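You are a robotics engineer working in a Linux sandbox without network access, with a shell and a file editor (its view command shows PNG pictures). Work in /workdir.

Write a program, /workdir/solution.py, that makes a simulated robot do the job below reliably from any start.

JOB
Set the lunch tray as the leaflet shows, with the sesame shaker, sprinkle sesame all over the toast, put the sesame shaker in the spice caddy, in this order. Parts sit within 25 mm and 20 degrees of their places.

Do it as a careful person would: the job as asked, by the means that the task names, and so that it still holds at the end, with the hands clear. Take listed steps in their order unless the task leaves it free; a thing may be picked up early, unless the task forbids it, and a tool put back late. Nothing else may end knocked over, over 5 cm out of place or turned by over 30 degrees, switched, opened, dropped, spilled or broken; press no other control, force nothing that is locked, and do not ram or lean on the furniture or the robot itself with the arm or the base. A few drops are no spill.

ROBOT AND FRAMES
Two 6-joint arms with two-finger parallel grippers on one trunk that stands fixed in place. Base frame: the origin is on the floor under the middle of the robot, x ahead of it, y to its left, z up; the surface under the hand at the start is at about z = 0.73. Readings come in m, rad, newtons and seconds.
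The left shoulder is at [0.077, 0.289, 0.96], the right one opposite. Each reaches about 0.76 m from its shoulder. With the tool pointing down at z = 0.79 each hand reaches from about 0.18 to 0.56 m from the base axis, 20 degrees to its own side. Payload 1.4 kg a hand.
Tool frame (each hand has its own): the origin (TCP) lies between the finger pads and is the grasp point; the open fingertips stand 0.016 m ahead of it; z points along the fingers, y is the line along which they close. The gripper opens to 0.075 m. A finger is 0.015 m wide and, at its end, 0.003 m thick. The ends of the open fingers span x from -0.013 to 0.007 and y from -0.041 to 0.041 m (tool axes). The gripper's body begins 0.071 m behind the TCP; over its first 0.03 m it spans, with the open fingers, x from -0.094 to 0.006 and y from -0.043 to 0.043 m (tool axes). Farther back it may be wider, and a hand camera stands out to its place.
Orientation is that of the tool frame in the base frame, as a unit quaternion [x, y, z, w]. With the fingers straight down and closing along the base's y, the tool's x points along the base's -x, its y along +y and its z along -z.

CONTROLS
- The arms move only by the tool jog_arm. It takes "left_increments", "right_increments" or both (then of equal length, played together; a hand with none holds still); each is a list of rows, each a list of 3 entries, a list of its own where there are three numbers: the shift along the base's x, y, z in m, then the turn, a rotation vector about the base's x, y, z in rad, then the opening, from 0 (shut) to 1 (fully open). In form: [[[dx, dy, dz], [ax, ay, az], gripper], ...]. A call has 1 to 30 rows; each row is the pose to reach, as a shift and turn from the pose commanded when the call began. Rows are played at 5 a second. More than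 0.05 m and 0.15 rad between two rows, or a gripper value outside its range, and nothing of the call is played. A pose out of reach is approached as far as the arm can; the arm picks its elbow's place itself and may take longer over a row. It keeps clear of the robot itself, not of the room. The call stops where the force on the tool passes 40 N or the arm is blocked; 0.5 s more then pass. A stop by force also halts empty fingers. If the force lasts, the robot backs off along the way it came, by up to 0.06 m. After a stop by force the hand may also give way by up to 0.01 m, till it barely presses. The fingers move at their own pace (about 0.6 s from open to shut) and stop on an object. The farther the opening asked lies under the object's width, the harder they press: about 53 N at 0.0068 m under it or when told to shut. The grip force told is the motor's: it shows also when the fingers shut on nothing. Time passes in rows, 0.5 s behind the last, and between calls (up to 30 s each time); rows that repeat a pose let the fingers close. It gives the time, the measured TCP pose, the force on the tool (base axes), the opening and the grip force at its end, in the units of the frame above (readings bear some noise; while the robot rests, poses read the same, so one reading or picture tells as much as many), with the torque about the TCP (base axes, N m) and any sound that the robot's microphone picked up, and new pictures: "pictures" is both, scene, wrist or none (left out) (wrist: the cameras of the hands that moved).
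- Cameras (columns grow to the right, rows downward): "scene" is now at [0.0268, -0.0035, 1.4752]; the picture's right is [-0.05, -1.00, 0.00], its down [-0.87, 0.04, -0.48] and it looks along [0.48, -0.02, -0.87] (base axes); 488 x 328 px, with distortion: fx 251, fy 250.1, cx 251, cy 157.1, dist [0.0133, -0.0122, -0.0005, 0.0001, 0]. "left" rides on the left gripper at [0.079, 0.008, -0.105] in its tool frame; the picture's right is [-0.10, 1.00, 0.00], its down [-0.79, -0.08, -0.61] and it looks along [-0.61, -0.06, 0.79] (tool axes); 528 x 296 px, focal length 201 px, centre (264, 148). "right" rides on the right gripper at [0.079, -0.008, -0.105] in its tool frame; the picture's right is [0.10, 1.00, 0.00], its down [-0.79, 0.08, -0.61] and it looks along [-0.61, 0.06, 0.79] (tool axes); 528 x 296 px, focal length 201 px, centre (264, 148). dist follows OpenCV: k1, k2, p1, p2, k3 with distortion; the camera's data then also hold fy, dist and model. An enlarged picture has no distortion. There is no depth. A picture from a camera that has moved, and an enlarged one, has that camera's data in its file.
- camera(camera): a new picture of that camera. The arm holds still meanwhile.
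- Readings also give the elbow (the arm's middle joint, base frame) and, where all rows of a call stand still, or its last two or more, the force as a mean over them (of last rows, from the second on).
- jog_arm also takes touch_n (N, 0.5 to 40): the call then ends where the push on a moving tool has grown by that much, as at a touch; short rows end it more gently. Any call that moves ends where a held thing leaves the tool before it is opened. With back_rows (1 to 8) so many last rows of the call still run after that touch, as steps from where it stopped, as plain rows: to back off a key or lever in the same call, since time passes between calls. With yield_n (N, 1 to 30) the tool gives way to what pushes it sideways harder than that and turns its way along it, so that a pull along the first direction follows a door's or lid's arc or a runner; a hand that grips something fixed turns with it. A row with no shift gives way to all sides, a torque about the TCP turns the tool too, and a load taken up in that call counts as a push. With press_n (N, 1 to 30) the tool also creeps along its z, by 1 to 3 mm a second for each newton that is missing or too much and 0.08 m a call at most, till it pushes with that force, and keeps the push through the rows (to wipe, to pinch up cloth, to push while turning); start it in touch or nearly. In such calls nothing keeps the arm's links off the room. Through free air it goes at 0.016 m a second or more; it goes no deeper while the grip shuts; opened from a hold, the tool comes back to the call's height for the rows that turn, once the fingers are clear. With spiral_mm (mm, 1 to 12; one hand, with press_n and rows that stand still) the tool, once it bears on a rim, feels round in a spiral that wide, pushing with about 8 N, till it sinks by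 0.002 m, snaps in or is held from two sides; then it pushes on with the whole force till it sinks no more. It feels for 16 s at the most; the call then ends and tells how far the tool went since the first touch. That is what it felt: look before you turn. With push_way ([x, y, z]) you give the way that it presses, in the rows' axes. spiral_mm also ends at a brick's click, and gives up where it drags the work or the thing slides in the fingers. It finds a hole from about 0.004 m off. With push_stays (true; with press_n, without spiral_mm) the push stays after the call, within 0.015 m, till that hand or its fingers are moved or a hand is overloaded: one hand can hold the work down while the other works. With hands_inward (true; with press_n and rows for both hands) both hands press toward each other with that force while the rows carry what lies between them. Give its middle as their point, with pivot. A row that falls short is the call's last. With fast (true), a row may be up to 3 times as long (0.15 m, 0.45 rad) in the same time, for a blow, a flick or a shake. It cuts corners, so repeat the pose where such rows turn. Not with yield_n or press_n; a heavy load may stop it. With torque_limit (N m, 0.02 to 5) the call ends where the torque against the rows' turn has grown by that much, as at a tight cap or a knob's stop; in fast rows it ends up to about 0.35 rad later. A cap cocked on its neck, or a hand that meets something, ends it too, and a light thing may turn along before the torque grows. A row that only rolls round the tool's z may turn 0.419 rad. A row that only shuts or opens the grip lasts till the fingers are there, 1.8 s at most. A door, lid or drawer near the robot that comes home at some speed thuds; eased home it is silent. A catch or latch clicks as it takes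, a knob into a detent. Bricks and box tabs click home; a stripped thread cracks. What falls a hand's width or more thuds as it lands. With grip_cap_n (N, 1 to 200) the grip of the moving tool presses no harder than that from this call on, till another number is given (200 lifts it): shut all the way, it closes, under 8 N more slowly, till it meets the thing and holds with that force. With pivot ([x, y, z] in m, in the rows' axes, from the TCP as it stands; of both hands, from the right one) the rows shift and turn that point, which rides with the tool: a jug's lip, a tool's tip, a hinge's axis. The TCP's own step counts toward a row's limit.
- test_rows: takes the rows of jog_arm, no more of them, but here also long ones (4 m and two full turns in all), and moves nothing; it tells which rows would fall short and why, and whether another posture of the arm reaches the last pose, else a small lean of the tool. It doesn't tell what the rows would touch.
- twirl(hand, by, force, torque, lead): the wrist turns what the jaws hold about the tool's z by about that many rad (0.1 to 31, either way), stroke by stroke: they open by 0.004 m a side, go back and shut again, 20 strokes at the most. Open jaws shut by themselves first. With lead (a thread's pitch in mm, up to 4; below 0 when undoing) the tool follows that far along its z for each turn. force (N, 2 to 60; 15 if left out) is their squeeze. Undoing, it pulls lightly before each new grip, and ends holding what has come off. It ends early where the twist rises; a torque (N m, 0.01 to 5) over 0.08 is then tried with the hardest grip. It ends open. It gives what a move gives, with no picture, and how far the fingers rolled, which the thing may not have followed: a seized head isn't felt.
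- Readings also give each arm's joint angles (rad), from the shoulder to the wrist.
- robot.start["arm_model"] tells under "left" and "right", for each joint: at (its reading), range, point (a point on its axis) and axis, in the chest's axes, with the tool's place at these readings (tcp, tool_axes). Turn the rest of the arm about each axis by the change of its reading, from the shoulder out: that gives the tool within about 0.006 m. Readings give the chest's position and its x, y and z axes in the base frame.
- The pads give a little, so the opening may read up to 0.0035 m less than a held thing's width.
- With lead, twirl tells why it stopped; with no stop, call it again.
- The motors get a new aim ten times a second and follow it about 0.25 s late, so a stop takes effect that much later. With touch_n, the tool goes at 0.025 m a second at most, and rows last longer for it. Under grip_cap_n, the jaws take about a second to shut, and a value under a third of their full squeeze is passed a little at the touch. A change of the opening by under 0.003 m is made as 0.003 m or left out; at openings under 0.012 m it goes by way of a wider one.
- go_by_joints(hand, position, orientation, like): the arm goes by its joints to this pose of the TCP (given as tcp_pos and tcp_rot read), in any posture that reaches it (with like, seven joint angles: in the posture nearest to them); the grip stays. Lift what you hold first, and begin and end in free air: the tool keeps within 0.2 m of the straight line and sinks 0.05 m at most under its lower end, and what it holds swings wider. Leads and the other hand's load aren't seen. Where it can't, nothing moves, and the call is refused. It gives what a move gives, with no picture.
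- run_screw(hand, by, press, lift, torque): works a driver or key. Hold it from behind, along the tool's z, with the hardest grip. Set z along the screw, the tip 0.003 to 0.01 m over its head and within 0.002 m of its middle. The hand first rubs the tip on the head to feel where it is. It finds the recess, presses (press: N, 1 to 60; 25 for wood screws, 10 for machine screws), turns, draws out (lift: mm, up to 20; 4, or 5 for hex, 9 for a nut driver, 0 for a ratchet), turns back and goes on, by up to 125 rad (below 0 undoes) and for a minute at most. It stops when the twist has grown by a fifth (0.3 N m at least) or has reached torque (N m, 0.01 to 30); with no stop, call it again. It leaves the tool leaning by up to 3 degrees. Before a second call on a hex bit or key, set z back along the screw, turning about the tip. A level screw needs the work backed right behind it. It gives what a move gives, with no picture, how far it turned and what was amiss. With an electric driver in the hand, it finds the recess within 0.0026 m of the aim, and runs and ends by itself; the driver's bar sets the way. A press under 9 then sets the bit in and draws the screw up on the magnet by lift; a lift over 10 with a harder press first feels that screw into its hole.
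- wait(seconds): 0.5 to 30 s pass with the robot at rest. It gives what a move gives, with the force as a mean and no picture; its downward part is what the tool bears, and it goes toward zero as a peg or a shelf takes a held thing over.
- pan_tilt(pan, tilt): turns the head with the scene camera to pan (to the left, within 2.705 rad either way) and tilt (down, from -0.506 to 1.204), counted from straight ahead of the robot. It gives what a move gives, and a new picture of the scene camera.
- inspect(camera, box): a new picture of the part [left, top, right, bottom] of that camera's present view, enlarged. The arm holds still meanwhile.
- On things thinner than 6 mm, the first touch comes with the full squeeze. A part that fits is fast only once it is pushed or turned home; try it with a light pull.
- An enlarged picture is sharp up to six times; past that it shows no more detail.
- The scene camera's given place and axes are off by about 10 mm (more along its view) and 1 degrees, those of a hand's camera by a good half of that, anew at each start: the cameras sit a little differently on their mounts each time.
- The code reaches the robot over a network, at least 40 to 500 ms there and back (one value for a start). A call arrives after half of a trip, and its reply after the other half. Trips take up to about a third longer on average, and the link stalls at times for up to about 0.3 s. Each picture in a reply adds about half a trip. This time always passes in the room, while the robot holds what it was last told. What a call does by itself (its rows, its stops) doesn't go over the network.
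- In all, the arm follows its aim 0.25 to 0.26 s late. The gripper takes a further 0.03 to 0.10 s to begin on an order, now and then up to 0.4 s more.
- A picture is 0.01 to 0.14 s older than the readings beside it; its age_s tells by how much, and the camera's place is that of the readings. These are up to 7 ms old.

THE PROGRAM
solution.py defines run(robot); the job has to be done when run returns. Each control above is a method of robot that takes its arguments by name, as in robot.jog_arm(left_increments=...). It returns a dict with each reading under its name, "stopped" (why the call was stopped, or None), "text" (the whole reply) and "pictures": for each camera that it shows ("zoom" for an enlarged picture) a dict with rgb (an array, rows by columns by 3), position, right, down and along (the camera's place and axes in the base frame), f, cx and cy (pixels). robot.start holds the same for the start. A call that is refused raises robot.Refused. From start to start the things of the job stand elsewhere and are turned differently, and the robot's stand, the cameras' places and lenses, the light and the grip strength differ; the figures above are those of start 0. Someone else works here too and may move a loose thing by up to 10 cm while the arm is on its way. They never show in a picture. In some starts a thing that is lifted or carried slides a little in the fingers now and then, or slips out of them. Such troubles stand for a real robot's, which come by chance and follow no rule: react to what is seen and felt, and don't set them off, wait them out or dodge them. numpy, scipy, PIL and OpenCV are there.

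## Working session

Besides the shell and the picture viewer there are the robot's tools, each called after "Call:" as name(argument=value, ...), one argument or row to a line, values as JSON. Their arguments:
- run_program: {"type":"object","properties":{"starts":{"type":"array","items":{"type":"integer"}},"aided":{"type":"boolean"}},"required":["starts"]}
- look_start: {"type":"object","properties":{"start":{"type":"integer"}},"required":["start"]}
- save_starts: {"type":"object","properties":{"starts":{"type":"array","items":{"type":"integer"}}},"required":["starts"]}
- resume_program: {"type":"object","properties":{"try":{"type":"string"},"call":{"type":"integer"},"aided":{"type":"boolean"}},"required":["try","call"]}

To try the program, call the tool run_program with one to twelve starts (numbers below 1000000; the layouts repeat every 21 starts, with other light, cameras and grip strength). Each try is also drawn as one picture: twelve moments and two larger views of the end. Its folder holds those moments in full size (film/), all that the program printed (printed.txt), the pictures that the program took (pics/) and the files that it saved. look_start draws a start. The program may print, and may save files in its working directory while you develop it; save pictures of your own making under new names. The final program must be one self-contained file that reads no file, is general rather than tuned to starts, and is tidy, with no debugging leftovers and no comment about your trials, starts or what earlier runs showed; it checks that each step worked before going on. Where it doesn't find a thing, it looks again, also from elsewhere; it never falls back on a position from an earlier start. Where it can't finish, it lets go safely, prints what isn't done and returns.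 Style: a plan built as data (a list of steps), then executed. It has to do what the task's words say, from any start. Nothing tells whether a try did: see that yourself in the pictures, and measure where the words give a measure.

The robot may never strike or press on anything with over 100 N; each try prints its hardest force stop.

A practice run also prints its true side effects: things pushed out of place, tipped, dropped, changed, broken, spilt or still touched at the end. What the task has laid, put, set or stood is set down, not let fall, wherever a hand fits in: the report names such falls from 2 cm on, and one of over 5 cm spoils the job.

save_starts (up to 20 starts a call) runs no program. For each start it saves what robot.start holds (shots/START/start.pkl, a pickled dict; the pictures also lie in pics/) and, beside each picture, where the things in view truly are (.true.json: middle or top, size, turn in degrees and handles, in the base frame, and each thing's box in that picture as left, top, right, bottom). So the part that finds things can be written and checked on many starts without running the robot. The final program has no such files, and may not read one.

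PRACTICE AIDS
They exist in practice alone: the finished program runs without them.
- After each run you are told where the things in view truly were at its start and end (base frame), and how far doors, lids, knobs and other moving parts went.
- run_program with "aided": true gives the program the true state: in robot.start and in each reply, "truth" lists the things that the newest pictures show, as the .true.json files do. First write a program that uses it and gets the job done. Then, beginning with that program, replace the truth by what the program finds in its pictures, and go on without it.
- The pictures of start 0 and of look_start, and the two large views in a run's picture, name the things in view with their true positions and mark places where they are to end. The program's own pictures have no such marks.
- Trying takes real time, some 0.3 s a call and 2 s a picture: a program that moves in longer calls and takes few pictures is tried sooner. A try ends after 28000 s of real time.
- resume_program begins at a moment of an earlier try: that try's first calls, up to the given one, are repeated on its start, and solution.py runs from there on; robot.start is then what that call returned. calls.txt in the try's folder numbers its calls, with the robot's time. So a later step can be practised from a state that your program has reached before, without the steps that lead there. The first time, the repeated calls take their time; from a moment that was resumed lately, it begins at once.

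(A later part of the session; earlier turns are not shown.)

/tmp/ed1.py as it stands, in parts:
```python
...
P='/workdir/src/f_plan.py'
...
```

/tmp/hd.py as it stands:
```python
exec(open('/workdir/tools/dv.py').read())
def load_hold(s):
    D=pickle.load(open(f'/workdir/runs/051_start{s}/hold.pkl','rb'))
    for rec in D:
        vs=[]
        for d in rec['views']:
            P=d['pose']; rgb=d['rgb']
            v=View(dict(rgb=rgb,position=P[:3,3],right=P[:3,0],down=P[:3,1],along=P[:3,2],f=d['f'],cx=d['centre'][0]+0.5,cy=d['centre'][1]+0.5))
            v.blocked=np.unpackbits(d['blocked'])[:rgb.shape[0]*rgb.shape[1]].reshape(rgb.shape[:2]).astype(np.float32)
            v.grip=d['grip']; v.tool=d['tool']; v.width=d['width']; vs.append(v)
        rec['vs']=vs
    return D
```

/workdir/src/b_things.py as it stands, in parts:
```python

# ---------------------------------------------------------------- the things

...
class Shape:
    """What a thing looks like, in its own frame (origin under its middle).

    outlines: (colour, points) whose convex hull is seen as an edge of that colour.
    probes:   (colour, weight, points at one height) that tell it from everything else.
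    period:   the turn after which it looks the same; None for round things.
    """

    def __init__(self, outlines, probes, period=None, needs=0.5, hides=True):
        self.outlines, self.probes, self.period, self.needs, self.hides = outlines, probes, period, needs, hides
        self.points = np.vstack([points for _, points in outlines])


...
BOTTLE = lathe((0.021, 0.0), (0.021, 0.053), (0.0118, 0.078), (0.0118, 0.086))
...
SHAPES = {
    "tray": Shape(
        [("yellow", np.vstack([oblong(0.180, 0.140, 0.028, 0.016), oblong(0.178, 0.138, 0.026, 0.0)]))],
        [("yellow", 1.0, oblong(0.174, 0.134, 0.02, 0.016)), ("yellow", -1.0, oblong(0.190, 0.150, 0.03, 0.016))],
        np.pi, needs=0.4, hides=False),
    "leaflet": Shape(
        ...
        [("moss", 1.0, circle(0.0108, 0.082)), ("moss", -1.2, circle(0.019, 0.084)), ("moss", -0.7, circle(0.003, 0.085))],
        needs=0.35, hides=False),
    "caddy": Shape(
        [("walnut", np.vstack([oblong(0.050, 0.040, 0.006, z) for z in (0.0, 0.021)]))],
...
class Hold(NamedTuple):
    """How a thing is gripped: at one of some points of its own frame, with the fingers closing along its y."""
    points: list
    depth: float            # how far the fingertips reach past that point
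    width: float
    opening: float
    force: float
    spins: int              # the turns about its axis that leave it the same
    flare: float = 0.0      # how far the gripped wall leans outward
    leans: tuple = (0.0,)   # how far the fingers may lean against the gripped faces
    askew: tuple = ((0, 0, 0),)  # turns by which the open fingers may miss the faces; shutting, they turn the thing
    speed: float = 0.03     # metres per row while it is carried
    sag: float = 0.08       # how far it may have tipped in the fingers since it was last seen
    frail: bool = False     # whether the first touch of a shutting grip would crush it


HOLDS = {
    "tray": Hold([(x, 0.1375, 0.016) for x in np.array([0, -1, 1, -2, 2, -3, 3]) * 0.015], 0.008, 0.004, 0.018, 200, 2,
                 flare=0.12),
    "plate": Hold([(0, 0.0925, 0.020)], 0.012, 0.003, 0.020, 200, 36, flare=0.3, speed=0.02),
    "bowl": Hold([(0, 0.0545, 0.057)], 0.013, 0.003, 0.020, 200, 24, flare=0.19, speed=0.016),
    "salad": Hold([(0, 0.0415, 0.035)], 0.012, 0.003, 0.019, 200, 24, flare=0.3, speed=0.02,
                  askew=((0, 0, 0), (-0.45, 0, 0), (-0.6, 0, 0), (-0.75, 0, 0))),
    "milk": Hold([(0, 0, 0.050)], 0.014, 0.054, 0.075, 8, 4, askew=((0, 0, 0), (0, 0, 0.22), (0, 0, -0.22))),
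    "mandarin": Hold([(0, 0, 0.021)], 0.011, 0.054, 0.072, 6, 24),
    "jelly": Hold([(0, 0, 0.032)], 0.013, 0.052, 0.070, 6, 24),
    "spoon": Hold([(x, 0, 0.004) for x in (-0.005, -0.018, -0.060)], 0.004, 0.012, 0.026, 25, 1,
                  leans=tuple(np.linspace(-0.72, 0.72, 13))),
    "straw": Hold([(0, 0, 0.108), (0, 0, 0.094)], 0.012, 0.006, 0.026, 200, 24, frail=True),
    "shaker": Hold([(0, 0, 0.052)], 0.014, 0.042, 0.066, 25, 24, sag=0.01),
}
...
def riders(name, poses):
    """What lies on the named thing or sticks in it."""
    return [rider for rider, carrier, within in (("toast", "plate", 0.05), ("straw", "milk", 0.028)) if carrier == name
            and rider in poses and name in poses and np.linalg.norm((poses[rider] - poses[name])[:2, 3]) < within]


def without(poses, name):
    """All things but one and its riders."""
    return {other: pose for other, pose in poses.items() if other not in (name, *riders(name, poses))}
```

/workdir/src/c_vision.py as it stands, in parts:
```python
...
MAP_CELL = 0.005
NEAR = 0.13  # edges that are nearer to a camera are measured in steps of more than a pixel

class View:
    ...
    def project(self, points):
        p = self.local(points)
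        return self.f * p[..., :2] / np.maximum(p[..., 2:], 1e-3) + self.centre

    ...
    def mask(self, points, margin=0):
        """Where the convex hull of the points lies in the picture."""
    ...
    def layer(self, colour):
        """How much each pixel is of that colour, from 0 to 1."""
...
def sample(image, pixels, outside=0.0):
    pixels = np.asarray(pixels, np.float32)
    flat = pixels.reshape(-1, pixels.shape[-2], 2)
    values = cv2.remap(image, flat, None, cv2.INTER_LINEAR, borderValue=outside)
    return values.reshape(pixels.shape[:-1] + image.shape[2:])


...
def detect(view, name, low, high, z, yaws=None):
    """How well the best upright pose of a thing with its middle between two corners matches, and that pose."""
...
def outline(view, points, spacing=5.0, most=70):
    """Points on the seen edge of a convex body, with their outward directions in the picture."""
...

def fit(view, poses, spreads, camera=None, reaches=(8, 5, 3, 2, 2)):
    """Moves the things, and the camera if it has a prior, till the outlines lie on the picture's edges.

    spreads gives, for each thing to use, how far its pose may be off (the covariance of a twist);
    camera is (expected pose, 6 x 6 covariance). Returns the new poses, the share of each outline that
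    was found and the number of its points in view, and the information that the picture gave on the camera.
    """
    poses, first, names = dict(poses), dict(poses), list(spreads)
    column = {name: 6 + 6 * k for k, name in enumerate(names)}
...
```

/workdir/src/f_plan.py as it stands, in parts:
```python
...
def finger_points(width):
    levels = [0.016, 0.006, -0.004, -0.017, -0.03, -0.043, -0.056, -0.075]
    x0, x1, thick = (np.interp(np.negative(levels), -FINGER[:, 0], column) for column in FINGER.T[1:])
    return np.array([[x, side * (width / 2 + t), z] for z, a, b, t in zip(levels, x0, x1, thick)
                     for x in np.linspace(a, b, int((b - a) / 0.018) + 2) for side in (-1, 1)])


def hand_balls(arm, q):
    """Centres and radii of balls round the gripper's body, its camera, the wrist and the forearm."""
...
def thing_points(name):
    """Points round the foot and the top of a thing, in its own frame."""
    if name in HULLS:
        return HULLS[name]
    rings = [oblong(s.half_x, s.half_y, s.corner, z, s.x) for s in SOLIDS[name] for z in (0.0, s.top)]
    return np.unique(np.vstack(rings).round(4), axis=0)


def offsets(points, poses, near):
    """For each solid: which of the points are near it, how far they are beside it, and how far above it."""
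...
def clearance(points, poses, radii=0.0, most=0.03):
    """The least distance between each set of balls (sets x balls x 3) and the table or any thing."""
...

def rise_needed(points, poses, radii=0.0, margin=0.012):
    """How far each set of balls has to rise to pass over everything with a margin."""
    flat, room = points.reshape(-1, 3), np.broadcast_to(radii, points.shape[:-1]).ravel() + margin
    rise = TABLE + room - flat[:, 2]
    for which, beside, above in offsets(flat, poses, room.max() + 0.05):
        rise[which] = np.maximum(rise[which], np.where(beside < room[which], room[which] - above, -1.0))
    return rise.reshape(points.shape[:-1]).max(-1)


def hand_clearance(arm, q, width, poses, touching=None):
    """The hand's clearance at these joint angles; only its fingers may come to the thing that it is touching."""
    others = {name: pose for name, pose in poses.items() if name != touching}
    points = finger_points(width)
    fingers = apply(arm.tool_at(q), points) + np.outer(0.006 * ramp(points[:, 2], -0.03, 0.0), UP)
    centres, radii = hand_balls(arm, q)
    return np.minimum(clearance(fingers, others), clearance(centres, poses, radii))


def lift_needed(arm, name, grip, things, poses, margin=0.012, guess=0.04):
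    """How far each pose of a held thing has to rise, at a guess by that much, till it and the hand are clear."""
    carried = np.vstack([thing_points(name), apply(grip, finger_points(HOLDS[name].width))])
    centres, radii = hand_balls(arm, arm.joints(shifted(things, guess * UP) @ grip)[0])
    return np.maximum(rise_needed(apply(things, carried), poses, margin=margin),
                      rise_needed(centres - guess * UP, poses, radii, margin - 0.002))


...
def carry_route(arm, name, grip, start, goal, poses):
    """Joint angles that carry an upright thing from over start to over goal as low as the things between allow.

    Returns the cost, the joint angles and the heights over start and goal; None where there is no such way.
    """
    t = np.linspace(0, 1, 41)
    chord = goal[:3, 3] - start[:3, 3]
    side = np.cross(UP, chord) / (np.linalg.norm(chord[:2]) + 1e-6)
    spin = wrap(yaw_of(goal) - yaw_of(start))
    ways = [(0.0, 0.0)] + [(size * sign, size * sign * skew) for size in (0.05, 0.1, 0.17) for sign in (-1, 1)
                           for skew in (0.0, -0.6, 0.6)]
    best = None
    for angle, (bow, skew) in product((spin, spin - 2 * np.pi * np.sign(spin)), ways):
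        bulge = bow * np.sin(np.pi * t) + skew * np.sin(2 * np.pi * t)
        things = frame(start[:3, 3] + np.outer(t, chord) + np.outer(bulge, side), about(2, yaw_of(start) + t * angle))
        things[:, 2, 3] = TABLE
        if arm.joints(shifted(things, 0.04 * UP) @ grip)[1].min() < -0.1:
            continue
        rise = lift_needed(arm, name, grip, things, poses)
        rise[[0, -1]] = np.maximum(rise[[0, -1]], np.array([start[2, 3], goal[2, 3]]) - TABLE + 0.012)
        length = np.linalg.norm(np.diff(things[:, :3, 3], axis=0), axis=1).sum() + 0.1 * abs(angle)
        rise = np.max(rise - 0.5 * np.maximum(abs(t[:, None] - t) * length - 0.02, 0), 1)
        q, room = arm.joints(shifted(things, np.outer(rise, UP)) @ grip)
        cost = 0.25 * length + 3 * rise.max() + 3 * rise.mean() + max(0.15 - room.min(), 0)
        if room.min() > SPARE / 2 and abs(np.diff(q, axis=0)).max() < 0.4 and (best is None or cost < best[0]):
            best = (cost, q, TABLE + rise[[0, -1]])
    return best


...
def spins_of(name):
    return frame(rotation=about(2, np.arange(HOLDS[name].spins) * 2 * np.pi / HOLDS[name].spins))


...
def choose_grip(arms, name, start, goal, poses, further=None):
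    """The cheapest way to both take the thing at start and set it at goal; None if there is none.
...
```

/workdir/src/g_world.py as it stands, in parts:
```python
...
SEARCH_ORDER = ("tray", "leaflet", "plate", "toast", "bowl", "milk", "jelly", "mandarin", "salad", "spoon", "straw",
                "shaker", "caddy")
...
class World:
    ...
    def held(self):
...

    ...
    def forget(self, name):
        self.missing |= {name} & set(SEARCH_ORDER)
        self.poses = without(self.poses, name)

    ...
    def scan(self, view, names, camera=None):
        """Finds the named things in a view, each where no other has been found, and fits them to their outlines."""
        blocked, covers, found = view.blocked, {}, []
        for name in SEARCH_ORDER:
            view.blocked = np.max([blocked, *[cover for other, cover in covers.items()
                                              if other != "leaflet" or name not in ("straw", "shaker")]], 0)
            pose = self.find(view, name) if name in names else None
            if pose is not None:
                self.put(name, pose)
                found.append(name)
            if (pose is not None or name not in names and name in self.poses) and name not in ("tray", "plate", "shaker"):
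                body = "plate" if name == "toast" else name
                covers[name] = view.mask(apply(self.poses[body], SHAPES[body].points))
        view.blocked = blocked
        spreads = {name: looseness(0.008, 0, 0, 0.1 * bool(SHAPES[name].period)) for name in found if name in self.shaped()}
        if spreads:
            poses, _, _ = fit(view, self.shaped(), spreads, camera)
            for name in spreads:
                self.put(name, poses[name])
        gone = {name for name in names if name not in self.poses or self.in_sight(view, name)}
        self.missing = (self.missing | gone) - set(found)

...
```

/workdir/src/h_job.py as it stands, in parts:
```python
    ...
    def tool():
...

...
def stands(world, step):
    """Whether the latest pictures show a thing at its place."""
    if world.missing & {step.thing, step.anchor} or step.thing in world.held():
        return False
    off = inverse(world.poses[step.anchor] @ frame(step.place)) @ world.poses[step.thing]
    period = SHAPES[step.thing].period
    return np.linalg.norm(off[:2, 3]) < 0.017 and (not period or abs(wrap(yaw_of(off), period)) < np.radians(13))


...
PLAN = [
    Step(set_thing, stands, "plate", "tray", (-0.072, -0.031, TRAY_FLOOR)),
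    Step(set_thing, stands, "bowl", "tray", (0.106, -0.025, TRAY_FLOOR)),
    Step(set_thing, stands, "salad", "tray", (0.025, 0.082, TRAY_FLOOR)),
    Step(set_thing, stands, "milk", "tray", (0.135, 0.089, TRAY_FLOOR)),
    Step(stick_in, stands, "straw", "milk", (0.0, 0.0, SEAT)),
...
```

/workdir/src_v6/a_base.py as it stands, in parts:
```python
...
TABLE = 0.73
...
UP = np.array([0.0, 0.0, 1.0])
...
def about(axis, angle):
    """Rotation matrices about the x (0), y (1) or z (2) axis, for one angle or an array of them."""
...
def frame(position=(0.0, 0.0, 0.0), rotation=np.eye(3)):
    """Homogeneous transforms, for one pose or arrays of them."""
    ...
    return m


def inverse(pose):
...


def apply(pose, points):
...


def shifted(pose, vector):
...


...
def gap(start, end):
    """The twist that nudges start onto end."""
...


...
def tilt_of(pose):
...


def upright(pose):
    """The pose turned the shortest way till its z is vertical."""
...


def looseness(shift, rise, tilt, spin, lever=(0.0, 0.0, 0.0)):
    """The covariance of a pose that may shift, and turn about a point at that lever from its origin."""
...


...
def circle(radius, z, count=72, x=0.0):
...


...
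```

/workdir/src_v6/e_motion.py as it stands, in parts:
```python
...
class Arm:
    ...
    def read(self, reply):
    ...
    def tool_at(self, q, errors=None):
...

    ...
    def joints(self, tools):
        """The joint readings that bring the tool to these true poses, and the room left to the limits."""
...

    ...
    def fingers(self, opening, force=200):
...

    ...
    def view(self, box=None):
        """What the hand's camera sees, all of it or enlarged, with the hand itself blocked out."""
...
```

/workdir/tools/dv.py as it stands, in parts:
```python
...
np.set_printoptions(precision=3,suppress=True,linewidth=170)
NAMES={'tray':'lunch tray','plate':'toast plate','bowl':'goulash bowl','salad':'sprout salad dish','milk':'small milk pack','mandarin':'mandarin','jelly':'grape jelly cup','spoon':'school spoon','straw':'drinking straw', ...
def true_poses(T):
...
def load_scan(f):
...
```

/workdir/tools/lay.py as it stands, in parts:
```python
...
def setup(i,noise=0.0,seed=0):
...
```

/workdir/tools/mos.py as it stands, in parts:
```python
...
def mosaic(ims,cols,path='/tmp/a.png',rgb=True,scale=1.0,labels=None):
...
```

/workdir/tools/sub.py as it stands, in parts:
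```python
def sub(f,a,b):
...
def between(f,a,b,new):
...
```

View /tmp/a.png

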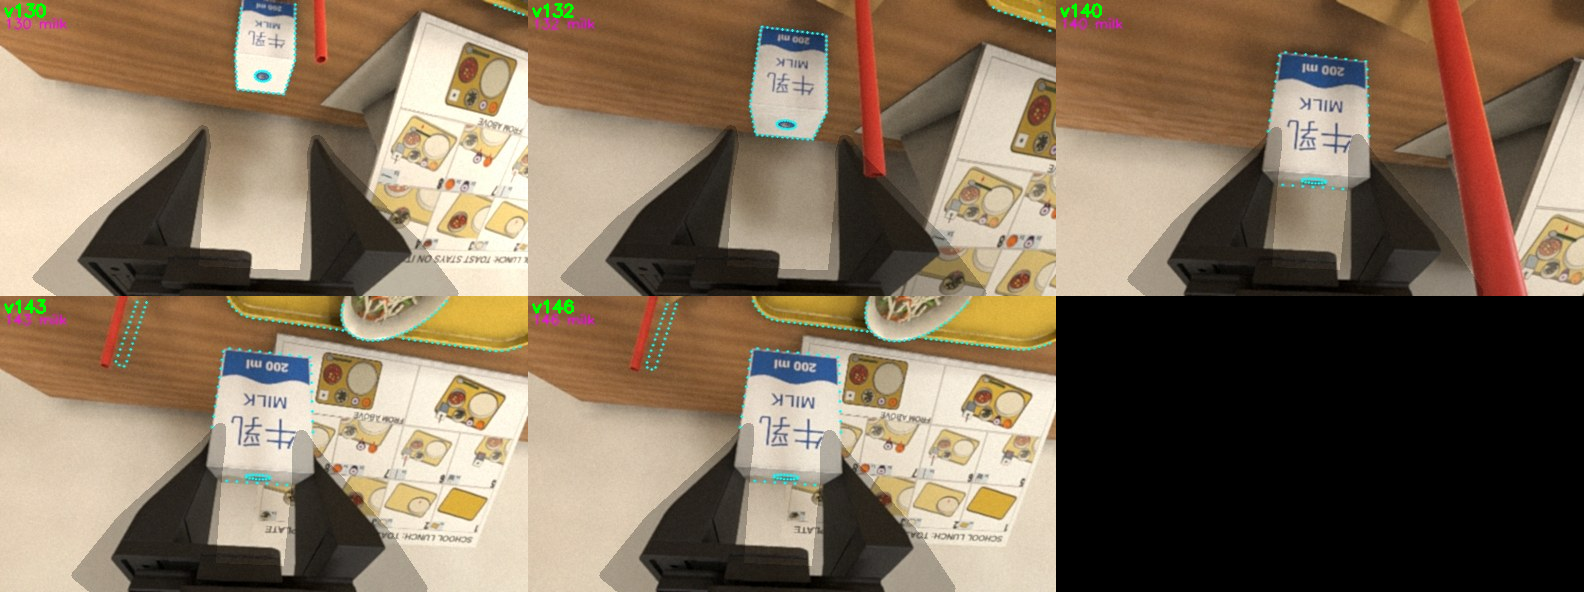

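```bash
cd /workdir; cat tools/kin.py | head -70; cat /tmp/kk.sh; ls runs/050_start144 | grep -v '^[vset][0-9]'; ls runs/050_start144/pics | tail -3
```

```text
exec(open('/workdir/tools/lay.py').read())
# kinematic dry run of the shaker stage
def _play(self,joints,rests=2,**o):
    start=chain(self.hand,self.q)[0]; last=start
    for q in joints:
        t=chain(self.hand,q)[0]; g=gap(last,t); last=t
        k=3 if o.get('fast') else 1
        if np.linalg.norm(g[:3])>0.046*k or np.linalg.norm(g[3:])>0.12*k: print('   BIG ROW',g)
    self.q=np.array(joints[-1])
Arm.play=_play
def _look(w,arm,target=None):
    if arm.held: w.put(arm.held,arm.tool@inverse(arm.grip))
World.look=_look
def world_for(i,seed):
    P,arms=setup(i,1.0,seed); P=laid(P)
    if i==5:
        for k in ['tray','toast']+[x.thing for x in PLAN[:7]+PLAN[8:9]]: P[k]=shifted(P[k],[0.04,0,0])
    w=World.__new__(World); w.arms=arms; w.poses=P; w.missing=set(); w.taken={'straw','spoon'}; w.top=np.ones((272,146),np.float32)
    w.top[:, :int((P['tray'][0,3]-0.16-0.15)/0.005)]=0
    return w
def grab(w,c):
    a=c.arm; a.held,a.grip='shaker',c.grip; a.q=a.joints(shifted(w.poses['shaker'],0.012*UP)@c.grip)[0]; return a
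if __name__=='__main__':
  for i in map(int,sys.argv[1:]):
    w=world_for(i,i+int(os.environ.get('SEED',0))); P=w.poses; s=''
    cad=P['caddy']@frame(CADDY_FLOOR*UP); fur=lambda a,g: choose_pour(a,g,w.poses)[0]
    for rnd in range(2):
        c=choose_grip(w.arms,'shaker',w.poses['shaker'],cad,w.poses,fur)
        if not c:
            r=choose_relay(w.arms,'shaker',cad,w.poses,w.top,fur); s+=' relay'
            if r is None: s+=' NONE'; break
            w.poses['shaker']=r; c=choose_grip(w.arms,'shaker',r,cad,w.poses,fur)
        a=grab(w,c); s+=' |%s%.0f'%(a.hand[0],180-np.degrees(tilt_of(c.grip)))
        try:
            p=hold_aside(w,a); s+=' aside(%.2f %.2f)'%tuple(p[:2,3])
            for spots,tip in (([0,1,2,3,4],121),([5,6,7,8],130),([3],136),([1,2],126)):
                tips=np.radians(tip+np.arange(len(spots))*1.2); way,most=farthest_pour(a,w.poses,tips[-1])
                try: dose(w,a,way,np.array(spots),np.minimum(tips,most)); s+=' ok%.0f'%np.degrees(most)
                except Trouble as t: s+=' FAIL'
                p=hold_aside(w,a)
            q=a.q; s+=' cad' if carry(w,a,cad) is not None else ' NOCAD'
        except Trouble as t: s+=' TROUBLE %s'%t; break
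        a.held=None; w.poses['shaker']=p
    print(i,s,flush=True)
cd /workdir; (timeout 560 python3 tools/kin.py 0 1 2 3 4 5 6 7 8 9 > /tmp/k1.txt 2>&1 &  timeout 560 python3 tools/kin.py 10 11 12 13 14 15 16 17 18 19 > /tmp/k2.txt 2>&1; wait); cat /tmp/k1.txt /tmp/k2.txt | sed 's/aside//g'
calls.txt
f596.jpg
f596.pkl
f641.jpg
f641.pkl
film
film.png
log.txt
pics
printed.txt
solution.py
904_zoom.png
905_zoom.json
905_zoom.png
```

```bash
cd /workdir; cat tools/lay.py; cat > /tmp/r1.py <<'E'
exec(open('/workdir/tools/lay.py').read())
v,d=load_scan('/workdir/runs/050_start144/s127.pkl'); P=d['poses']
P0,arms=setup(144%21,0.0,0); arm=arms[1]
print({k:(P[k][:3,3]*1000).round() for k in ('straw','holder','milk','tray','leaflet')}, d['truth']['straw holder'])
goal=P['tray']@frame(PLAN[3].place)
c=choose_grip([arm],'milk',P['milk'],goal,P); print(c.cost,c.grip[:3,3],180-np.degrees(tilt_of(c.grip)))
others=without(P,'milk'); start=P['milk']
for k in range(4):
    way=carry_route(arm,'milk',c.grip,start,goal@spins_of('milk')[k],others)
    if not way: continue
    print(k,way[0],way[2])
    q=way[1]; th=arm.tool_at(q)@inverse(c.grip); cen,rad=hand_balls(arm,q)
    for n in ('straw','holder'):
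        o={n:P[n]}
        print(n,'thing',(clearance(apply(th,thing_points('milk')),o,most=0.1)*1000).round().astype(int)[::2]); print(n,'hand',(clearance(cen,o,rad,most=0.1)*1000).round().astype(int)[::2])
    print((th[::4,:3,3]*1000).round().T)
E
python3 /tmp/r1.py
```

```text
exec(open('/workdir/tools/dv.py').read())
import json
class R: pass
def layout(i):
    T={}
    for k in (i,105+i,126+i):
      for f in glob.glob(f'/workdir/shots/{k}/pics/*.true.json'):
        j=json.load(open(f)); j=j if isinstance(j,list) else j.get('things',j)
        for t in j: T[t['name']]=t
    if i<10: T.update(pickle.load(open(f'/workdir/runs/007_start{i}/survey.pkl','rb'))['T'])
    return T
def setup(i,noise=0.0,seed=0):
    T=layout(i); P=true_poses(T); r=R(); r.start=pickle.load(open(f'/workdir/shots/{i}/start.pkl','rb'))
    arms=[Arm(r,h) for h in SIDE]; rng=np.random.default_rng(seed)
    for a in arms: a.errors=noise*rng.normal(size=24)*np.r_[[0.0057]*3,[0.009]*3,ERROR_SPREAD[6:18],np.zeros(6)]
    y=yaw_of(P['tray']); y=y if abs(wrap(y+np.radians(125)))<np.pi/2 else y+np.pi
    P['tray']=frame(P['tray'][:3,3],about(2,y)); P['robot']=frame([0,0,TABLE])
    P['toast']=P['plate']@frame(rotation=about(2,np.pi/2))
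    P['rest']=P['spoon']; P['holder']=P['straw']
    if 'caddy' not in P: P['caddy']=frame([0.55,0.40,TABLE],about(2,-np.pi/2))
    if 'shaker' not in P: P['shaker']=shifted(P['caddy'],[0,-0.12,0])
    P['caddy'][2,3]=TABLE
    t=T.get('school lunch leaflet')
    P['leaflet']=frame([t['centre'][0]-0.095,t['centre'][1],TABLE],about(2,np.radians(t['yaw']))) if t else pickle.load(open('/workdir/dev/leaflets.pkl','rb'))[i]
    return P,arms
def laid(P):
    P=dict(P)
    for s in PLAN[:7]+PLAN[8:9]: P[s.thing]=P[s.anchor]@frame(s.place)
    P['toast']=P['plate']@frame(rotation=about(2,0.4))
    return P
{'straw': array([ 524., -170.,  735.]), 'holder': array([ 524., -170.,  735.]), 'milk': array([ 657., -199.,  730.]), 'tray': array([434.,  70., 730.]), 'leaflet': array([615., 155., 730.])} {'name': 'straw holder', 'centre': [0.569, -0.172, 0.747], 'size': [0.04, 0.04, 0.035], 'yaw': -102.0, 'tilt': 0, 'foot_top_z': [0.73, 0.765]}
0.7487907915084171 [-0.002  0.     0.051] 32.99999999999997
1 0.47122427735313666 [0.797 0.772]
straw thing [67 67 67 67 67 64 58 52 45 39 33 29 27 28 31 36 43 49 52 47 41]
straw hand [19 13 10 10 10 10 12 18 25 29 33 36 40 40 40 36 36 33 40 42 46]
holder thing [67 67 62 56 50 43 37 32 29 24 29 29 29 29 29 24 24 28 35 42 41]
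holder hand [100 100 100 100 100 100 100 100 100  97 100 100 100 100 100  98  98  95  97 100 100]
[[ 657.  643.  629.  616.  602.  589.  575.  561.  548.  534.  520.]
 [-199. -185. -172. -159. -146. -133. -119. -106.  -93.  -80.  -66.]
 [ 797.  797.  797.  797.  794.  794.  794.  794.  789.  782.  771.]]
2 0.3956922190311217 [0.742 0.797]
straw thing [12 12 12 15 23 31 34 34 34 34 34 34 36 37 39 43 46 51 56 63 67]
straw hand [19 23 21 20 20 17 12 10 10 10 10 10 12 10 10 13 22 19 13 10 10]
holder thing [12 12 12 15 23 31 30 25 21 18 16 15 15 16 18 22 25 30 35 42 48]
holder hand [ 50  50  50  53  61  69  72  72  72  72  72  72  78  78  78  82  90  98 100 100 100]
[[ 657.  643.  629.  616.  602.  589.  575.  561.  548.  534.  521.]
 [-199. -185. -172. -159. -146. -133. -119. -106.  -93.  -80.  -66.]
 [ 742.  742.  753.  764.  764.  764.  770.  770.  782.  797.  797.]]
```

```bash
cd /workdir; cat > /tmp/r2.py <<'E'
exec(open('/workdir/tools/dv.py').read())
for run in sorted(glob.glob('runs/04[589]_start*')+glob.glob('runs/05?_start*')):
    out=[]
    for f in sorted(glob.glob(run+'/s*.pkl')):
        d=pickle.load(open(f,'rb')); P=d['poses']; T=d['truth']
        if 'straw' not in P or 'straw' in d['missing'] or 'drinking straw' not in T or 'milk' not in P: continue
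        t=T['drinking straw']; h=T.get('straw holder')
        if not h or np.linalg.norm(np.subtract(t['centre'],h['centre'])[:2])>0.01: continue
        off=P['tray'][:2,3]-T['lunch tray']['centre'][:2]
        e=(P['straw'][:2,3]-off-t['centre'][:2])*1000
        out.append('%s:%s'%(f[-7:-4],e.round().astype(int).tolist()) if np.linalg.norm(e)>8 else '.')
    print(run[5:],' '.join(out)[:200])
E
python3 /tmp/r2.py
```

```text
045_start0 . . . .
045_start10 . . . . . .
045_start5 010:[-18, 1] 051:[-18, 1] . . 170:[-18, 1] 182:[-18, 1]
045_start6 . . . . .
045_start7 . . . . .
045_start8 102:[-16, -4] 125:[-15, -5] 155:[-16, -4] 185:[-19, -3]
048_start11 . 100:[-31, 9] . 164:[-31, 9] 261:[-31, 9] 272:[-31, 9] 370:[-31, 9] 466:[-31, 9] 477:[-31, 9] .
048_start14 . 061:[-8, 1] . . .
048_start16 . . . . . . . . . . .
048_start17 010:[-50, 15] . 096:[-50, 15] . .
048_start2 . . . . . .
048_start3 . . . . . .
048_start7 . . . . .
048_start9 . . . . . .
049_start11 . . . . . . . . . . . . . . . . . . . . . . . . . . . . . . . . . . . .
049_start13 . . . . .
049_start16 . . . . . . . . . . .
049_start4 . . . . . .
050_start1 . . . . .
050_start109 . . . . . .
050_start11 . . . .
050_start12 . . . . . . . . . .
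050_start13 . . . . .
050_start14 . 065:[-8, 1] . . .
050_start144 . . 127:[-39, 12] 163:[24, -5] 174:[26, -7] 257:[9, -2] 270:[9, -2]
050_start15 . . . . . 188:[-8, 0]
050_start16 . . . .
050_start19 . . 099:[-8, -2] . 169:[-8, -2]
051_start109 . . . .
051_start13 . . . .
051_start144 042:[-26, 8] 080:[-11, 4] .
051_start15 . . . .
```

```bash
cd /workdir; cat > /tmp/r3.py <<'E'
exec(open('/workdir/tools/dv.py').read())
ims=[];labs=[]
for f in ('045_start5/s010','045_start8/s102','048_start11/s100','048_start17/s010','050_start144/s127','050_start144/s163','051_start144/s042','050_start12/s*','050_start109/s*','050_start1/s*'):
    f=sorted(glob.glob('runs/'+f+'.pkl'))[0]
    v,d=load_scan(f); P=d['poses']; t=d['truth']['drinking straw']
    off=P['tray'][:2,3]-d['truth']['lunch tray']['centre'][:2]
    true=np.r_[np.array(t['centre'][:2])+off,0.735]
    u=v.project(true+0.055*UP); im=v.rgb.astype(np.uint8); lay=(np.dstack([v.layer('red')]*3)*255).astype(np.uint8); lay[v.blocked>0,2]=120
    row=[]
    for I in (im,lay):
        c=cv2.resize(cv2.getRectSubPix(I,(100,150),tuple(u)),None,fx=1.6,fy=1.6,interpolation=cv2.INTER_CUBIC)
        for p,col in ((true,(0,255,0)),(P['straw'][:3,3],(0,255,255))):
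            for z in (0,0.03,0.125): cv2.circle(c,tuple(((v.project(p+z*UP)-u+[50,75])*1.6).astype(int)),2,col,-1)
        row.append(c)
    ims.append(np.hstack(row)); labs.append(f[5:-4])
mosaic(ims,5,'/tmp/a.png',labels=labs)
E
python3 /tmp/r3.py
```

```text
(no output)
```

View /tmp/a.png

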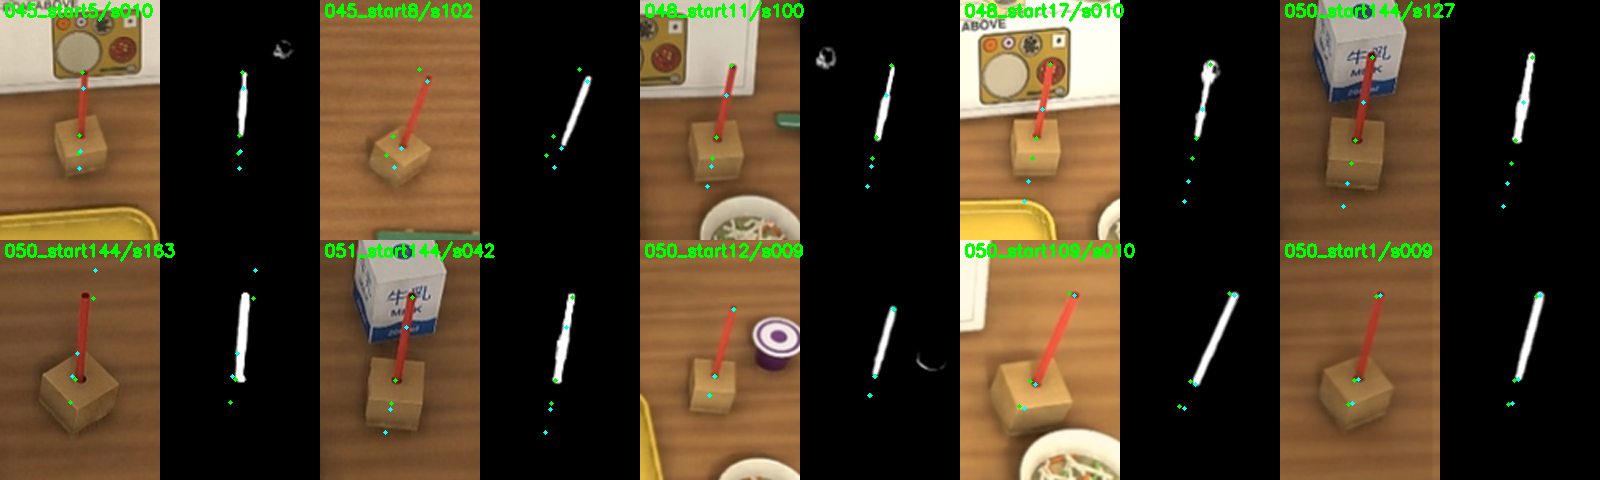

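```bash
cd /workdir; cat > /tmp/r4.py <<'E'
exec(open('/workdir/tools/dv.py').read())
for f in ('045_start5/s010','045_start8/s102','048_start11/s100','048_start17/s010','050_start144/s127','050_start144/s163','051_start144/s042','050_start12/s*','050_start109/s*','050_start1/s*'):
    f=sorted(glob.glob('runs/'+f+'.pkl'))[0]
    v,d=load_scan(f); P=d['poses']; t=d['truth']['drinking straw']
    off=P['tray'][:2,3]-d['truth']['lunch tray']['centre'][:2]
    true=np.array(t['centre'][:2])+off
    sc,p=detect(v,'straw',true-0.1,true+0.1,0.735)
    b=v.blocked; v.blocked=np.maximum(b,v.mask(apply(P['milk'],SHAPES['milk'].points))); sc2,p2=detect(v,'straw',true-0.1,true+0.1,0.735); v.blocked=b
    Q={k:x for k,x in P.items() if k in SHAPES and k not in('leaflet','toast')}; Q['straw']=p
    Q,seen,_=fit(v,Q,{'straw':looseness(0.008,0,0,0)})
    print(f[5:],'%.2f'%sc,((p[:2,3]-true)*1000).round(),'covered %.2f'%sc2,((p2[:2,3]-true)*1000).round(),'fit',((Q['straw'][:2,3]-true)*1000).round(),seen['straw'],'was',((P['straw'][:2,3]-true)*1000).round(),t['tilt'])
E
python3 /tmp/r4.py
```

```text
045_start5/s010.pkl 0.87 [ 0. -3.] covered 0.87 [ 0. -3.] fit [-2. -2.] (np.float64(0.7272727272727273), np.float64(22.0)) was [-18.   1.] 0
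045_start8/s102.pkl 0.84 [-10.  -7.] covered 0.84 [-10.  -7.] fit [-13.  -6.] (np.float64(0.72), np.float64(25.0)) was [-16.  -4.] 0
048_start11/s100.pkl 0.88 [-5.  0.] covered 0.88 [-5.  0.] fit [-6.  0.] (np.float64(0.72), np.float64(25.0)) was [-31.   9.] 0
048_start17/s010.pkl 0.83 [ 0. -0.] covered 0.83 [ 0. -0.] fit [-0.  0.] (np.float64(0.6923076923076923), np.float64(26.0)) was [-50.  15.] 0
050_start144/s127.pkl 0.85 [0. 0.] covered 0.43 [-40.  13.] fit [ 2. -1.] (np.float64(0.6896551724137931), np.float64(29.0)) was [-39.  12.] 0
050_start144/s163.pkl 0.48 [25. -5.] covered 0.48 [25. -5.] fit [25. -6.] (np.float64(0.3448275862068966), np.float64(29.0)) was [24. -5.] 4
051_start144/s042.pkl 0.86 [3. 0.] covered 0.43 [-40.  13.] fit [ 2. -1.] (np.float64(0.7586206896551724), np.float64(29.0)) was [-26.   8.] 0
050_start12/s009.pkl 0.84 [3. 0.] covered 0.84 [3. 0.] fit [0. 1.] (np.float64(0.75), np.float64(24.0)) was [-0.  1.] 0
050_start109/s010.pkl 0.86 [-2. -3.] covered 0.86 [-2. -3.] fit [-3. -3.] (np.float64(0.7575757575757576), np.float64(33.0)) was [-2. -3.] 0
050_start1/s009.pkl 0.86 [ 0. -3.] covered 0.86 [ 0. -3.] fit [ 1. -3.] (np.float64(0.7333333333333333), np.float64(30.0)) was [ 1. -3.] 0
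```

```bash
cd /workdir; cat > /tmp/r5.py <<'E'
exec(open('/workdir/tools/dv.py').read())
for run in sorted(glob.glob('runs/04[58]_start*')+glob.glob('runs/050_start*')):
    f=sorted(glob.glob(run+'/s*.pkl'))
    out=[]
    for g in f:
        d=pickle.load(open(g,'rb')); P=d['poses']; T=d['truth']
        if 'holder' not in P or 'straw holder' not in T: continue
        off=P['tray'][:2,3]-T['lunch tray']['centre'][:2]
        e=((P['holder'][:2,3]-off-T['straw holder']['centre'][:2])*1000).round().astype(int).tolist()
        r=((P['rest'][:2,3]-off-T['spoon rest']['centre'][:2])*1000).round().astype(int).tolist() if 'rest' in P and 'spoon rest' in T else None
        out.append((g[-7:-4],e,r))
    print(run[5:],out[-1], [o for o in out if o[0]=='511'])
E
python3 /tmp/r5.py;  F='s/(tra|lea|toa|pla|bow|jel|man|sal|cad|str) ?[0-9.]+(\/[0-9]+)? //g'; awk '/^\[51[1-9]\]|^\[52[0-9]\]|^\[53[0-4]\]/' runs/045_start6/log.txt | sed -E "$F" | cut -c1-180
```

```text
045_start0 ('451', [-2, -3], [-5, -7]) []
045_start10 ('524', [-1, -5], [-3, -10]) []
045_start5 ('811', [-5, 2], [-3, -8]) []
045_start6 ('732', [55, -3], [0, -6]) [('511', [2, 0], [2, -9])]
045_start7 ('501', [1, 2], [-2, -7]) []
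045_start8 ('515', [-16, -9], [-14, -13]) []
048_start11 ('991', [-1, -2], [-2, -7]) []
048_start14 ('598', [-5, -2], [-9, -10]) []
048_start16 ('539', [3, -1], [1, -9]) []
048_start17 ('446', [3, -2], [3, -10]) []
048_start2 ('500', [-2, 1], [1, -8]) []
048_start3 ('622', [2, -1], [0, -9]) []
048_start7 ('496', [2, 2], [-2, -4]) []
048_start9 ('596', [-1, -2], [0, -9]) [('511', [-1, -2], [0, -9])]
050_start1 ('721', [3, -3], [-3, -11]) []
050_start109 ('587', [1, -5], [-4, -9]) []
050_start11 ('467', [1, -1], [-2, -10]) []
050_start12 ('395', [1, -1], [-5, -1]) []
050_start13 ('939', [2, -1], [1, -6]) []
050_start14 ('494', [-6, -2], [-8, -7]) []
050_start144 ('844', [25, -1], [1, -7]) []
050_start15 ('526', [2, -2], [-3, -13]) []
050_start16 ('439', [3, -2], [1, -11]) []
050_start19 ('528', [-4, -2], [-6, -14]) []
[511] sticks_out False
[511] scan missing  mil0.58 spo1.00 sha0.64 cad0.86
[511] TAKE spoon right tilt 31 at [ 2.4 -4.6 16.2] cock [0.0, 0.0, 0.0] cost 2.5 cpu 83
[514] look r spoon d [ 0  0  0  0  1 -2] mil 0.04/53 spo 0.93/41 | spoon pos [ 671.9 -271.4  742. ] tilt 0.0 TRUE [0.676, -0.273, 0.746] z0 0.742 tilt 0 yaw -100.0
[517] look r spoon d [0 0 0 2 1 0] mil 0.08/26 spo 0.91/70 | spoon pos [ 672.5 -271.5  742. ] tilt 0.0 TRUE [0.676, -0.273, 0.746] z0 0.742 tilt 0 yaw -100.0
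[522]   fingers 0.000 width 0.0130 grip 16.5 F [ 0.1 -0.2 -0.2]
[526] look r None d [0 0 0 0 0 0] mil 0.11/27 spo 0.81/67 | spoon pos [ 671.7 -273.9  760.4] tilt 2.3 TRUE [0.674, -0.273, 0.76] z0 0.756 tilt 0 yaw -100.0
[529] look r None d [0 0 0 0 0 0] mil 0.04/24 spo 0.82/67 | spoon pos [ 672.7 -271.2  759.9] tilt 1.7 TRUE [0.676, -0.273, 0.76] z0 0.753 tilt 2 yaw -101.0
[531]   MOVED straw holder [ 606. -209.  747.] -> [ 553. -206.  747.] tilt 0 yaw -72.0 -154.0
[532]   travel heights [36.6 28. ] cost 0.37
[533] look r tray d [ 0  0  0  2 -2 -2] mil 0.00/16 sha 1.00/16 spo 0.84/70 | spoon pos [365.3 -44.5 757.5] tilt 2.7 TRUE [0.369, -0.044, 0.759] z0 0.75 tilt 4 yaw -91.0
```

```bash
cd /workdir; cp -r src src_v7; cat > /tmp/p1.py <<'E'
exec(open('/workdir/tools/sub.py').read())
# shapes
sub('b_things.py','''    period:   the turn after which it looks the same; None for round things.
    """

    def __init__(self, outlines, probes, period=None, needs=0.5, hides=True):
        self.outlines, self.probes, self.period, self.needs, self.hides = outlines, probes, period, needs, hides
        self.points = np.vstack([points for _, points in outlines])''','''    period:   the turn after which it looks the same; None for round things.
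    body:     points round all of it, where its outlines leave something out.
    """

    def __init__(self, outlines, probes, period=None, needs=0.5, hides=True, body=None):
        self.outlines, self.probes, self.period, self.needs, self.hides = outlines, probes, period, needs, hides
        self.points = np.vstack([points for _, points in outlines]) if body is None else body''')
sub('b_things.py','''        needs=0.35, hides=False),
    "caddy"''','''        needs=0.35, body=BOTTLE),
    "caddy"''')
sub('b_things.py','''    frail: bool = False ''','''    slide: float = 0.012    # how much lower it may come to hang and still be held
    frail: bool = False ''')
sub('b_things.py','''0.054, 0.075, 8, 4, askew=((0, 0, 0), (0, 0, 0.22), (0, 0, -0.22))),''','''0.054, 0.075, 8, 4, slide=0.034,
                 askew=((0, 0, 0), (0, 0, 0.22), (0, 0, -0.22))),''')
sub('b_things.py','0.054, 0.072, 6, 24),','0.054, 0.072, 6, 24, slide=0.018),')
sub('b_things.py','0.052, 0.070, 6, 24),','0.052, 0.070, 6, 24, slide=0.018),')
sub('b_things.py','0.012, 0.026, 25, 1,\n','0.012, 0.026, 25, 1, slide=0.024,\n')
sub('b_things.py','200, 24, frail=True),','200, 24, slide=0.028, frail=True),')
sub('b_things.py','0.042, 0.066, 25, 24, sag=0.01),','0.042, 0.066, 200, 24, sag=0.01, slide=0.034),')
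# margins
between('f_plan.py','def rise_needed','def hand_clearance','''def rise_needed(points, poses, radii=0.0, margin=0.012, slide=0.0):
    """How far each set of balls has to rise to pass over everything with a margin, and over things after a slide."""
    flat, room = points.reshape(-1, 3), np.broadcast_to(radii, points.shape[:-1]).ravel() + margin
    rise, height = TABLE + room - flat[:, 2], np.maximum(room, slide)
    for which, beside, above in offsets(flat, poses, room.max() + 0.05):
        rise[which] = np.maximum(rise[which], np.where(beside < room[which], height[which] - above, -1.0))
    return rise.reshape(points.shape[:-1]).max(-1)


''')
between('f_plan.py','def lift_needed','# ------','''def lift_needed(arm, name, grip, things, poses, margin=0.012, guess=0.04, slide=0.0):
    """How far each pose of a held thing has to rise, at a guess by that much, till it and the hand are clear."""
    centres, radii = hand_balls(arm, arm.joints(shifted(things, guess * UP) @ grip)[0])
    return np.max([rise_needed(apply(things, thing_points(name)), poses, margin=margin, slide=slide),
                   rise_needed(apply(things @ grip, finger_points(HOLDS[name].width)), poses, margin=margin),
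                   rise_needed(centres - guess * UP, poses, radii, margin - 0.002)], 0)


''')
sub('f_plan.py','rise = lift_needed(arm, name, grip, things, poses)\n        rise[[0','rise = lift_needed(arm, name, grip, things, poses, slide=HOLDS[name].slide)\n        rise[[0')
# world
sub('g_world.py','''        self.missing |= {name} & set(SEARCH_ORDER)''','''        self.missing |= {name, *riders(name, self.poses)} & set(SEARCH_ORDER)''')
sub('g_world.py','''            view.blocked = np.max([blocked, *[cover for other, cover in covers.items()
                                              if other != "leaflet" or name not in ("straw", "shaker")]], 0)''','''            view.blocked = np.max([blocked, *[cover for other, cover in covers.items()
                                              if name != "straw" and (name, other) != ("shaker", "leaflet")]], 0)''')
sub('h_job.py','''    if world.missing & {step.thing, step.anchor} or step.thing in world.held():''','''    if {step.thing, step.anchor} - (set(world.poses) - world.missing - set(world.held())):''')
sub('c_vision.py','''def fit(view, poses''','''def slid(view, name, pose, tool):
    """The pose of a held thing that suits a view best, where it may have slid down and swung between the fingers."""
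    drops = np.arange(-0.012, HOLDS[name].slide + 0.008, 0.001)
    best = (-np.inf, pose)
    for swing in np.linspace(-0.48, 0.48, 17):
        swung = tool @ frame(rotation=about(1, swing)) @ inverse(tool) @ pose
        score = -SWING_COST * abs(swing) - DROP_COST * np.minimum(abs(drops) / 0.005, 1)
        for colour, points in SHAPES[name].outlines:
            found, normals = outline(view, apply(swung, points), 2.0, 100)
            if len(found):
                pixels, layer = view.project(found - drops[:, None, None] * UP), view.layer(colour)
                contrast = sample(layer, pixels - 2 * normals) - sample(layer, pixels + 2 * normals)
                score += np.mean((sample(view.blocked, pixels, 1.0) < 0.5) * (contrast - 0.1), 1)
        if score.max() > best[0]:
            best = (score.max(), shifted(swung, -drops[np.argmax(score)] * UP))
    return best[1]


def fit(view, poses''')
sub('c_vision.py','NEAR = 0.13','SWING_COST, DROP_COST = 0.4, 0.04\nNEAR = 0.13')
E
python3 /tmp/p1.py; cat > /tmp/h3.py <<'E'
exec(open('/tmp/hd.py').read())
def feel(v,name,grip):
    pose=slid(v,name,v.tool@inverse(grip),v.tool); lever=v.tool[:3,3]-pose[:3,3]
    spread=looseness(0.003,0.002,HOLDS[name].sag,0.05*bool(SHAPES[name].period),lever)
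    poses,seen,_=fit(v,{name:pose},{name:spread},reaches=(12,8,5,3,2,2))
    return pose,poses[name],seen[name][0]
def desc(p,ref,v):
    c=inverse(ref)@v.tool[:,3]; d=(p@c-v.tool[:,3])[:3]; g=gap(ref,p)
    return '(%3.0f %3.0f %3.0f)'%(d[2]*1000,d@np.cross(v.tool[:3,1],UP)*1000,np.degrees(g[3:]@v.tool[:3,1]))
ims=[];labs=[]
for s in (109,144,13,15):
    for rec in load_hold(s):
        name=rec['name']; print(s,name)
        for k,v in enumerate(rec['vs']):
            true=v.tool@inverse(v.grip)
            # the reference grip, with the picture's up taken as if the thing were held upright under it
            ref=v.tool@inverse(rec['grip']); R=upright(ref)@inverse(ref); v.pose=R@v.pose; v.tool=R@v.tool; ref=R@ref; true=R@true
            t0=time.time(); a,b,sh=feel(v,name,rec['grip'])
            print('   true',desc(true,ref,v),'coarse',desc(a,ref,v),'fit',desc(b,ref,v),'%.2f'%sh,'%.2fs'%(time.time()-t0))
            im=v.rgb.astype(np.uint8).copy()
            cv2.polylines(im,[cv2.convexHull(np.int32(v.project(apply(b,SHAPES[name].points))))],True,(0,255,255),1)
            ims.append(im[0:240,170:360]); labs.append(f'{s}.{k}')
mosaic(ims,10,'/tmp/a.png',labels=labs,scale=0.9)
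E
python3 /tmp/h3.py
```

```text
109 shaker
   true (  0  -0   0) coarse (  1  -0  -3) fit (  1  -1  -3) 0.79 0.04s
   true (  1  -0 -15) coarse (  1  -0   0) fit (  1  -1   0) 0.63 0.03s
   true (-14  -2   1) coarse (-13   0   0) fit (-13   1   0) 0.50 0.03s
   true ( -9   1  -0) coarse ( -9  -0  -3) fit ( -9  -0  -3) 0.74 0.03s
   true ( -0  -1   8) coarse (  1   0  -7) fit (  1  -0  -7) 0.68 0.03s
   true (-13  11 -26) coarse (-16   0   3) fit (-17   1   3) 0.67 0.03s
   true (-14   1  -0) coarse (-13  -0  -0) fit (-13  -0  -0) 0.61 0.03s
109 milk
   true ( -0  -0   0) coarse (-12   0  -0) fit (-12  -0   0) 0.96 0.04s
   true ( -2  -1  10) coarse ( -3   0  14) fit ( -3  -2   9) 0.53 0.04s
   true (-17  -2   8) coarse (-20  -0  17) fit (-20  -0  15) 0.45 0.04s
   true (-18   0  -0) coarse (-20   0   3) fit (-19  -2   1) 0.96 0.04s
   true (  1   3  -1) coarse (  2   0   0) fit (  1   1  -2) 0.51 0.04s
   true (-11  -1  -6) coarse (-11   0  -7) fit (-10  -1  -6) 0.96 0.04s
   true (-12   4   0) coarse ( -7   0  -3) fit ( -9   3  -1) 0.71 0.04s
144 shaker
   true ( -0   0   0) coarse ( -1   0  -0) fit ( -1  -1  -0) 0.79 0.02s
   true (  1   1 -14) coarse ( -2   0  -0) fit ( -2   0   0) 0.74 0.02s
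   true ( -3   2  -4) coarse (-32  -0  -0) fit (-32  -0  -0) 0.45 0.02s
144 milk
   true (  0   0   0) coarse (  0  -0   0) fit ( -0   2  -0) 0.53 0.03s
   true (  3   2  -4) coarse (  7   0  -7) fit (  6   2  -7) 0.50 0.03s
   true ( -9  -1   5) coarse ( -8   0  -0) fit ( -8   1   3) 0.52 0.03s
   true ( -2   2  -0) coarse (  1   0  -3) fit ( -0   2  -4) 0.47 0.03s
   true (  3  -0  -3) coarse (  4  -0  -7) fit (  4   2  -5) 0.51 0.03s
   true ( -2   5  -5) coarse (  0   0 -14) fit ( -0   1 -13) 0.40 0.03s
   true (-11  -3   0) coarse ( -9   0   0) fit (-10   1   0) 0.49 0.03s
13 shaker
   true (  0   0   0) coarse (  2   0   0) fit (  1   0   0) 0.75 0.02s
   true ( -1  -1  -9) coarse ( -0   0   0) fit ( -0  -1   0) 0.50 0.02s
   true (-15  -2  -1) coarse (-11   0  -3) fit (-12  -1  -4) 0.85 0.02s
   true (-14   1  -0) coarse (-12   0  -3) fit (-13   0  -3) 0.85 0.02s
   true (  0  -0  16) coarse ( -1   0  -0) fit ( -0  -0   0) 0.75 0.02s
   true ( -6  -2 -23) coarse ( -6   0  -7) fit ( -6  -1  -7) 0.81 0.02s
   true (-16  -3  -0) coarse (-14   0  -3) fit (-14   0  -3) 0.85 0.02s
13 milk
   true ( -0   0   0) coarse ( -0   0   0) fit ( -1   0  -1) 1.00 0.03s
   true (  1   0   3) coarse (-14   0   3) fit (-17   2   2) 0.95 0.03s
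   true (-11   1  -3) coarse ( -6   0   3) fit ( -9   2   2) 0.90 0.03s
15 shaker
   true (  0   0   0) coarse (  1   0  -7) fit (  1  -0  -7) 0.50 0.02s
   true ( -1  -1   9) coarse ( -1   0   0) fit ( -1  -1   0) 0.76 0.02s
   true (-16  -1   3) coarse (-14  -0  -3) fit (-15  -0  -3) 0.90 0.02s
   true ( -5   0  -0) coarse ( -6   0  -3) fit ( -5  -1  -3) 0.62 0.02s
   true ( -0  -2   3) coarse ( -9  -0  -3) fit (-10  -1  -4) 0.81 0.02s
   true (-15   2  -6) coarse (-13  -0   3) fit (-12  -0   3) 0.45 0.02s
   true ( -9  -0   0) coarse ( -9   0   3) fit ( -9  -1   4) 0.75 0.02s
15 milk
   true (  0  -0   0) coarse (  0  -0  -0) fit (  0  -0  -1) 0.41 0.03s
   true (  3   0   1) coarse (  2   0   0) fit (  3   1  -0) 0.36 0.03s
   true (-18  -2   8) coarse (-30  -0  -0) fit (-29   0  -2) 0.35 0.03s
   true (-16   0  -0) coarse (-16  -0   0) fit (-17   0  -2) 0.43 0.03s
   true (  1   1  -4) coarse (  4   0   3) fit (  4   2  -0) 0.28 0.04s
   true ( -4   4  -8) coarse (  3  -0  -0) fit (  3   1  -1) 0.31 0.04s
   true ( -4   7  -0) coarse ( -1   0   7) fit ( -1   0   7) 0.30 0.04s
```

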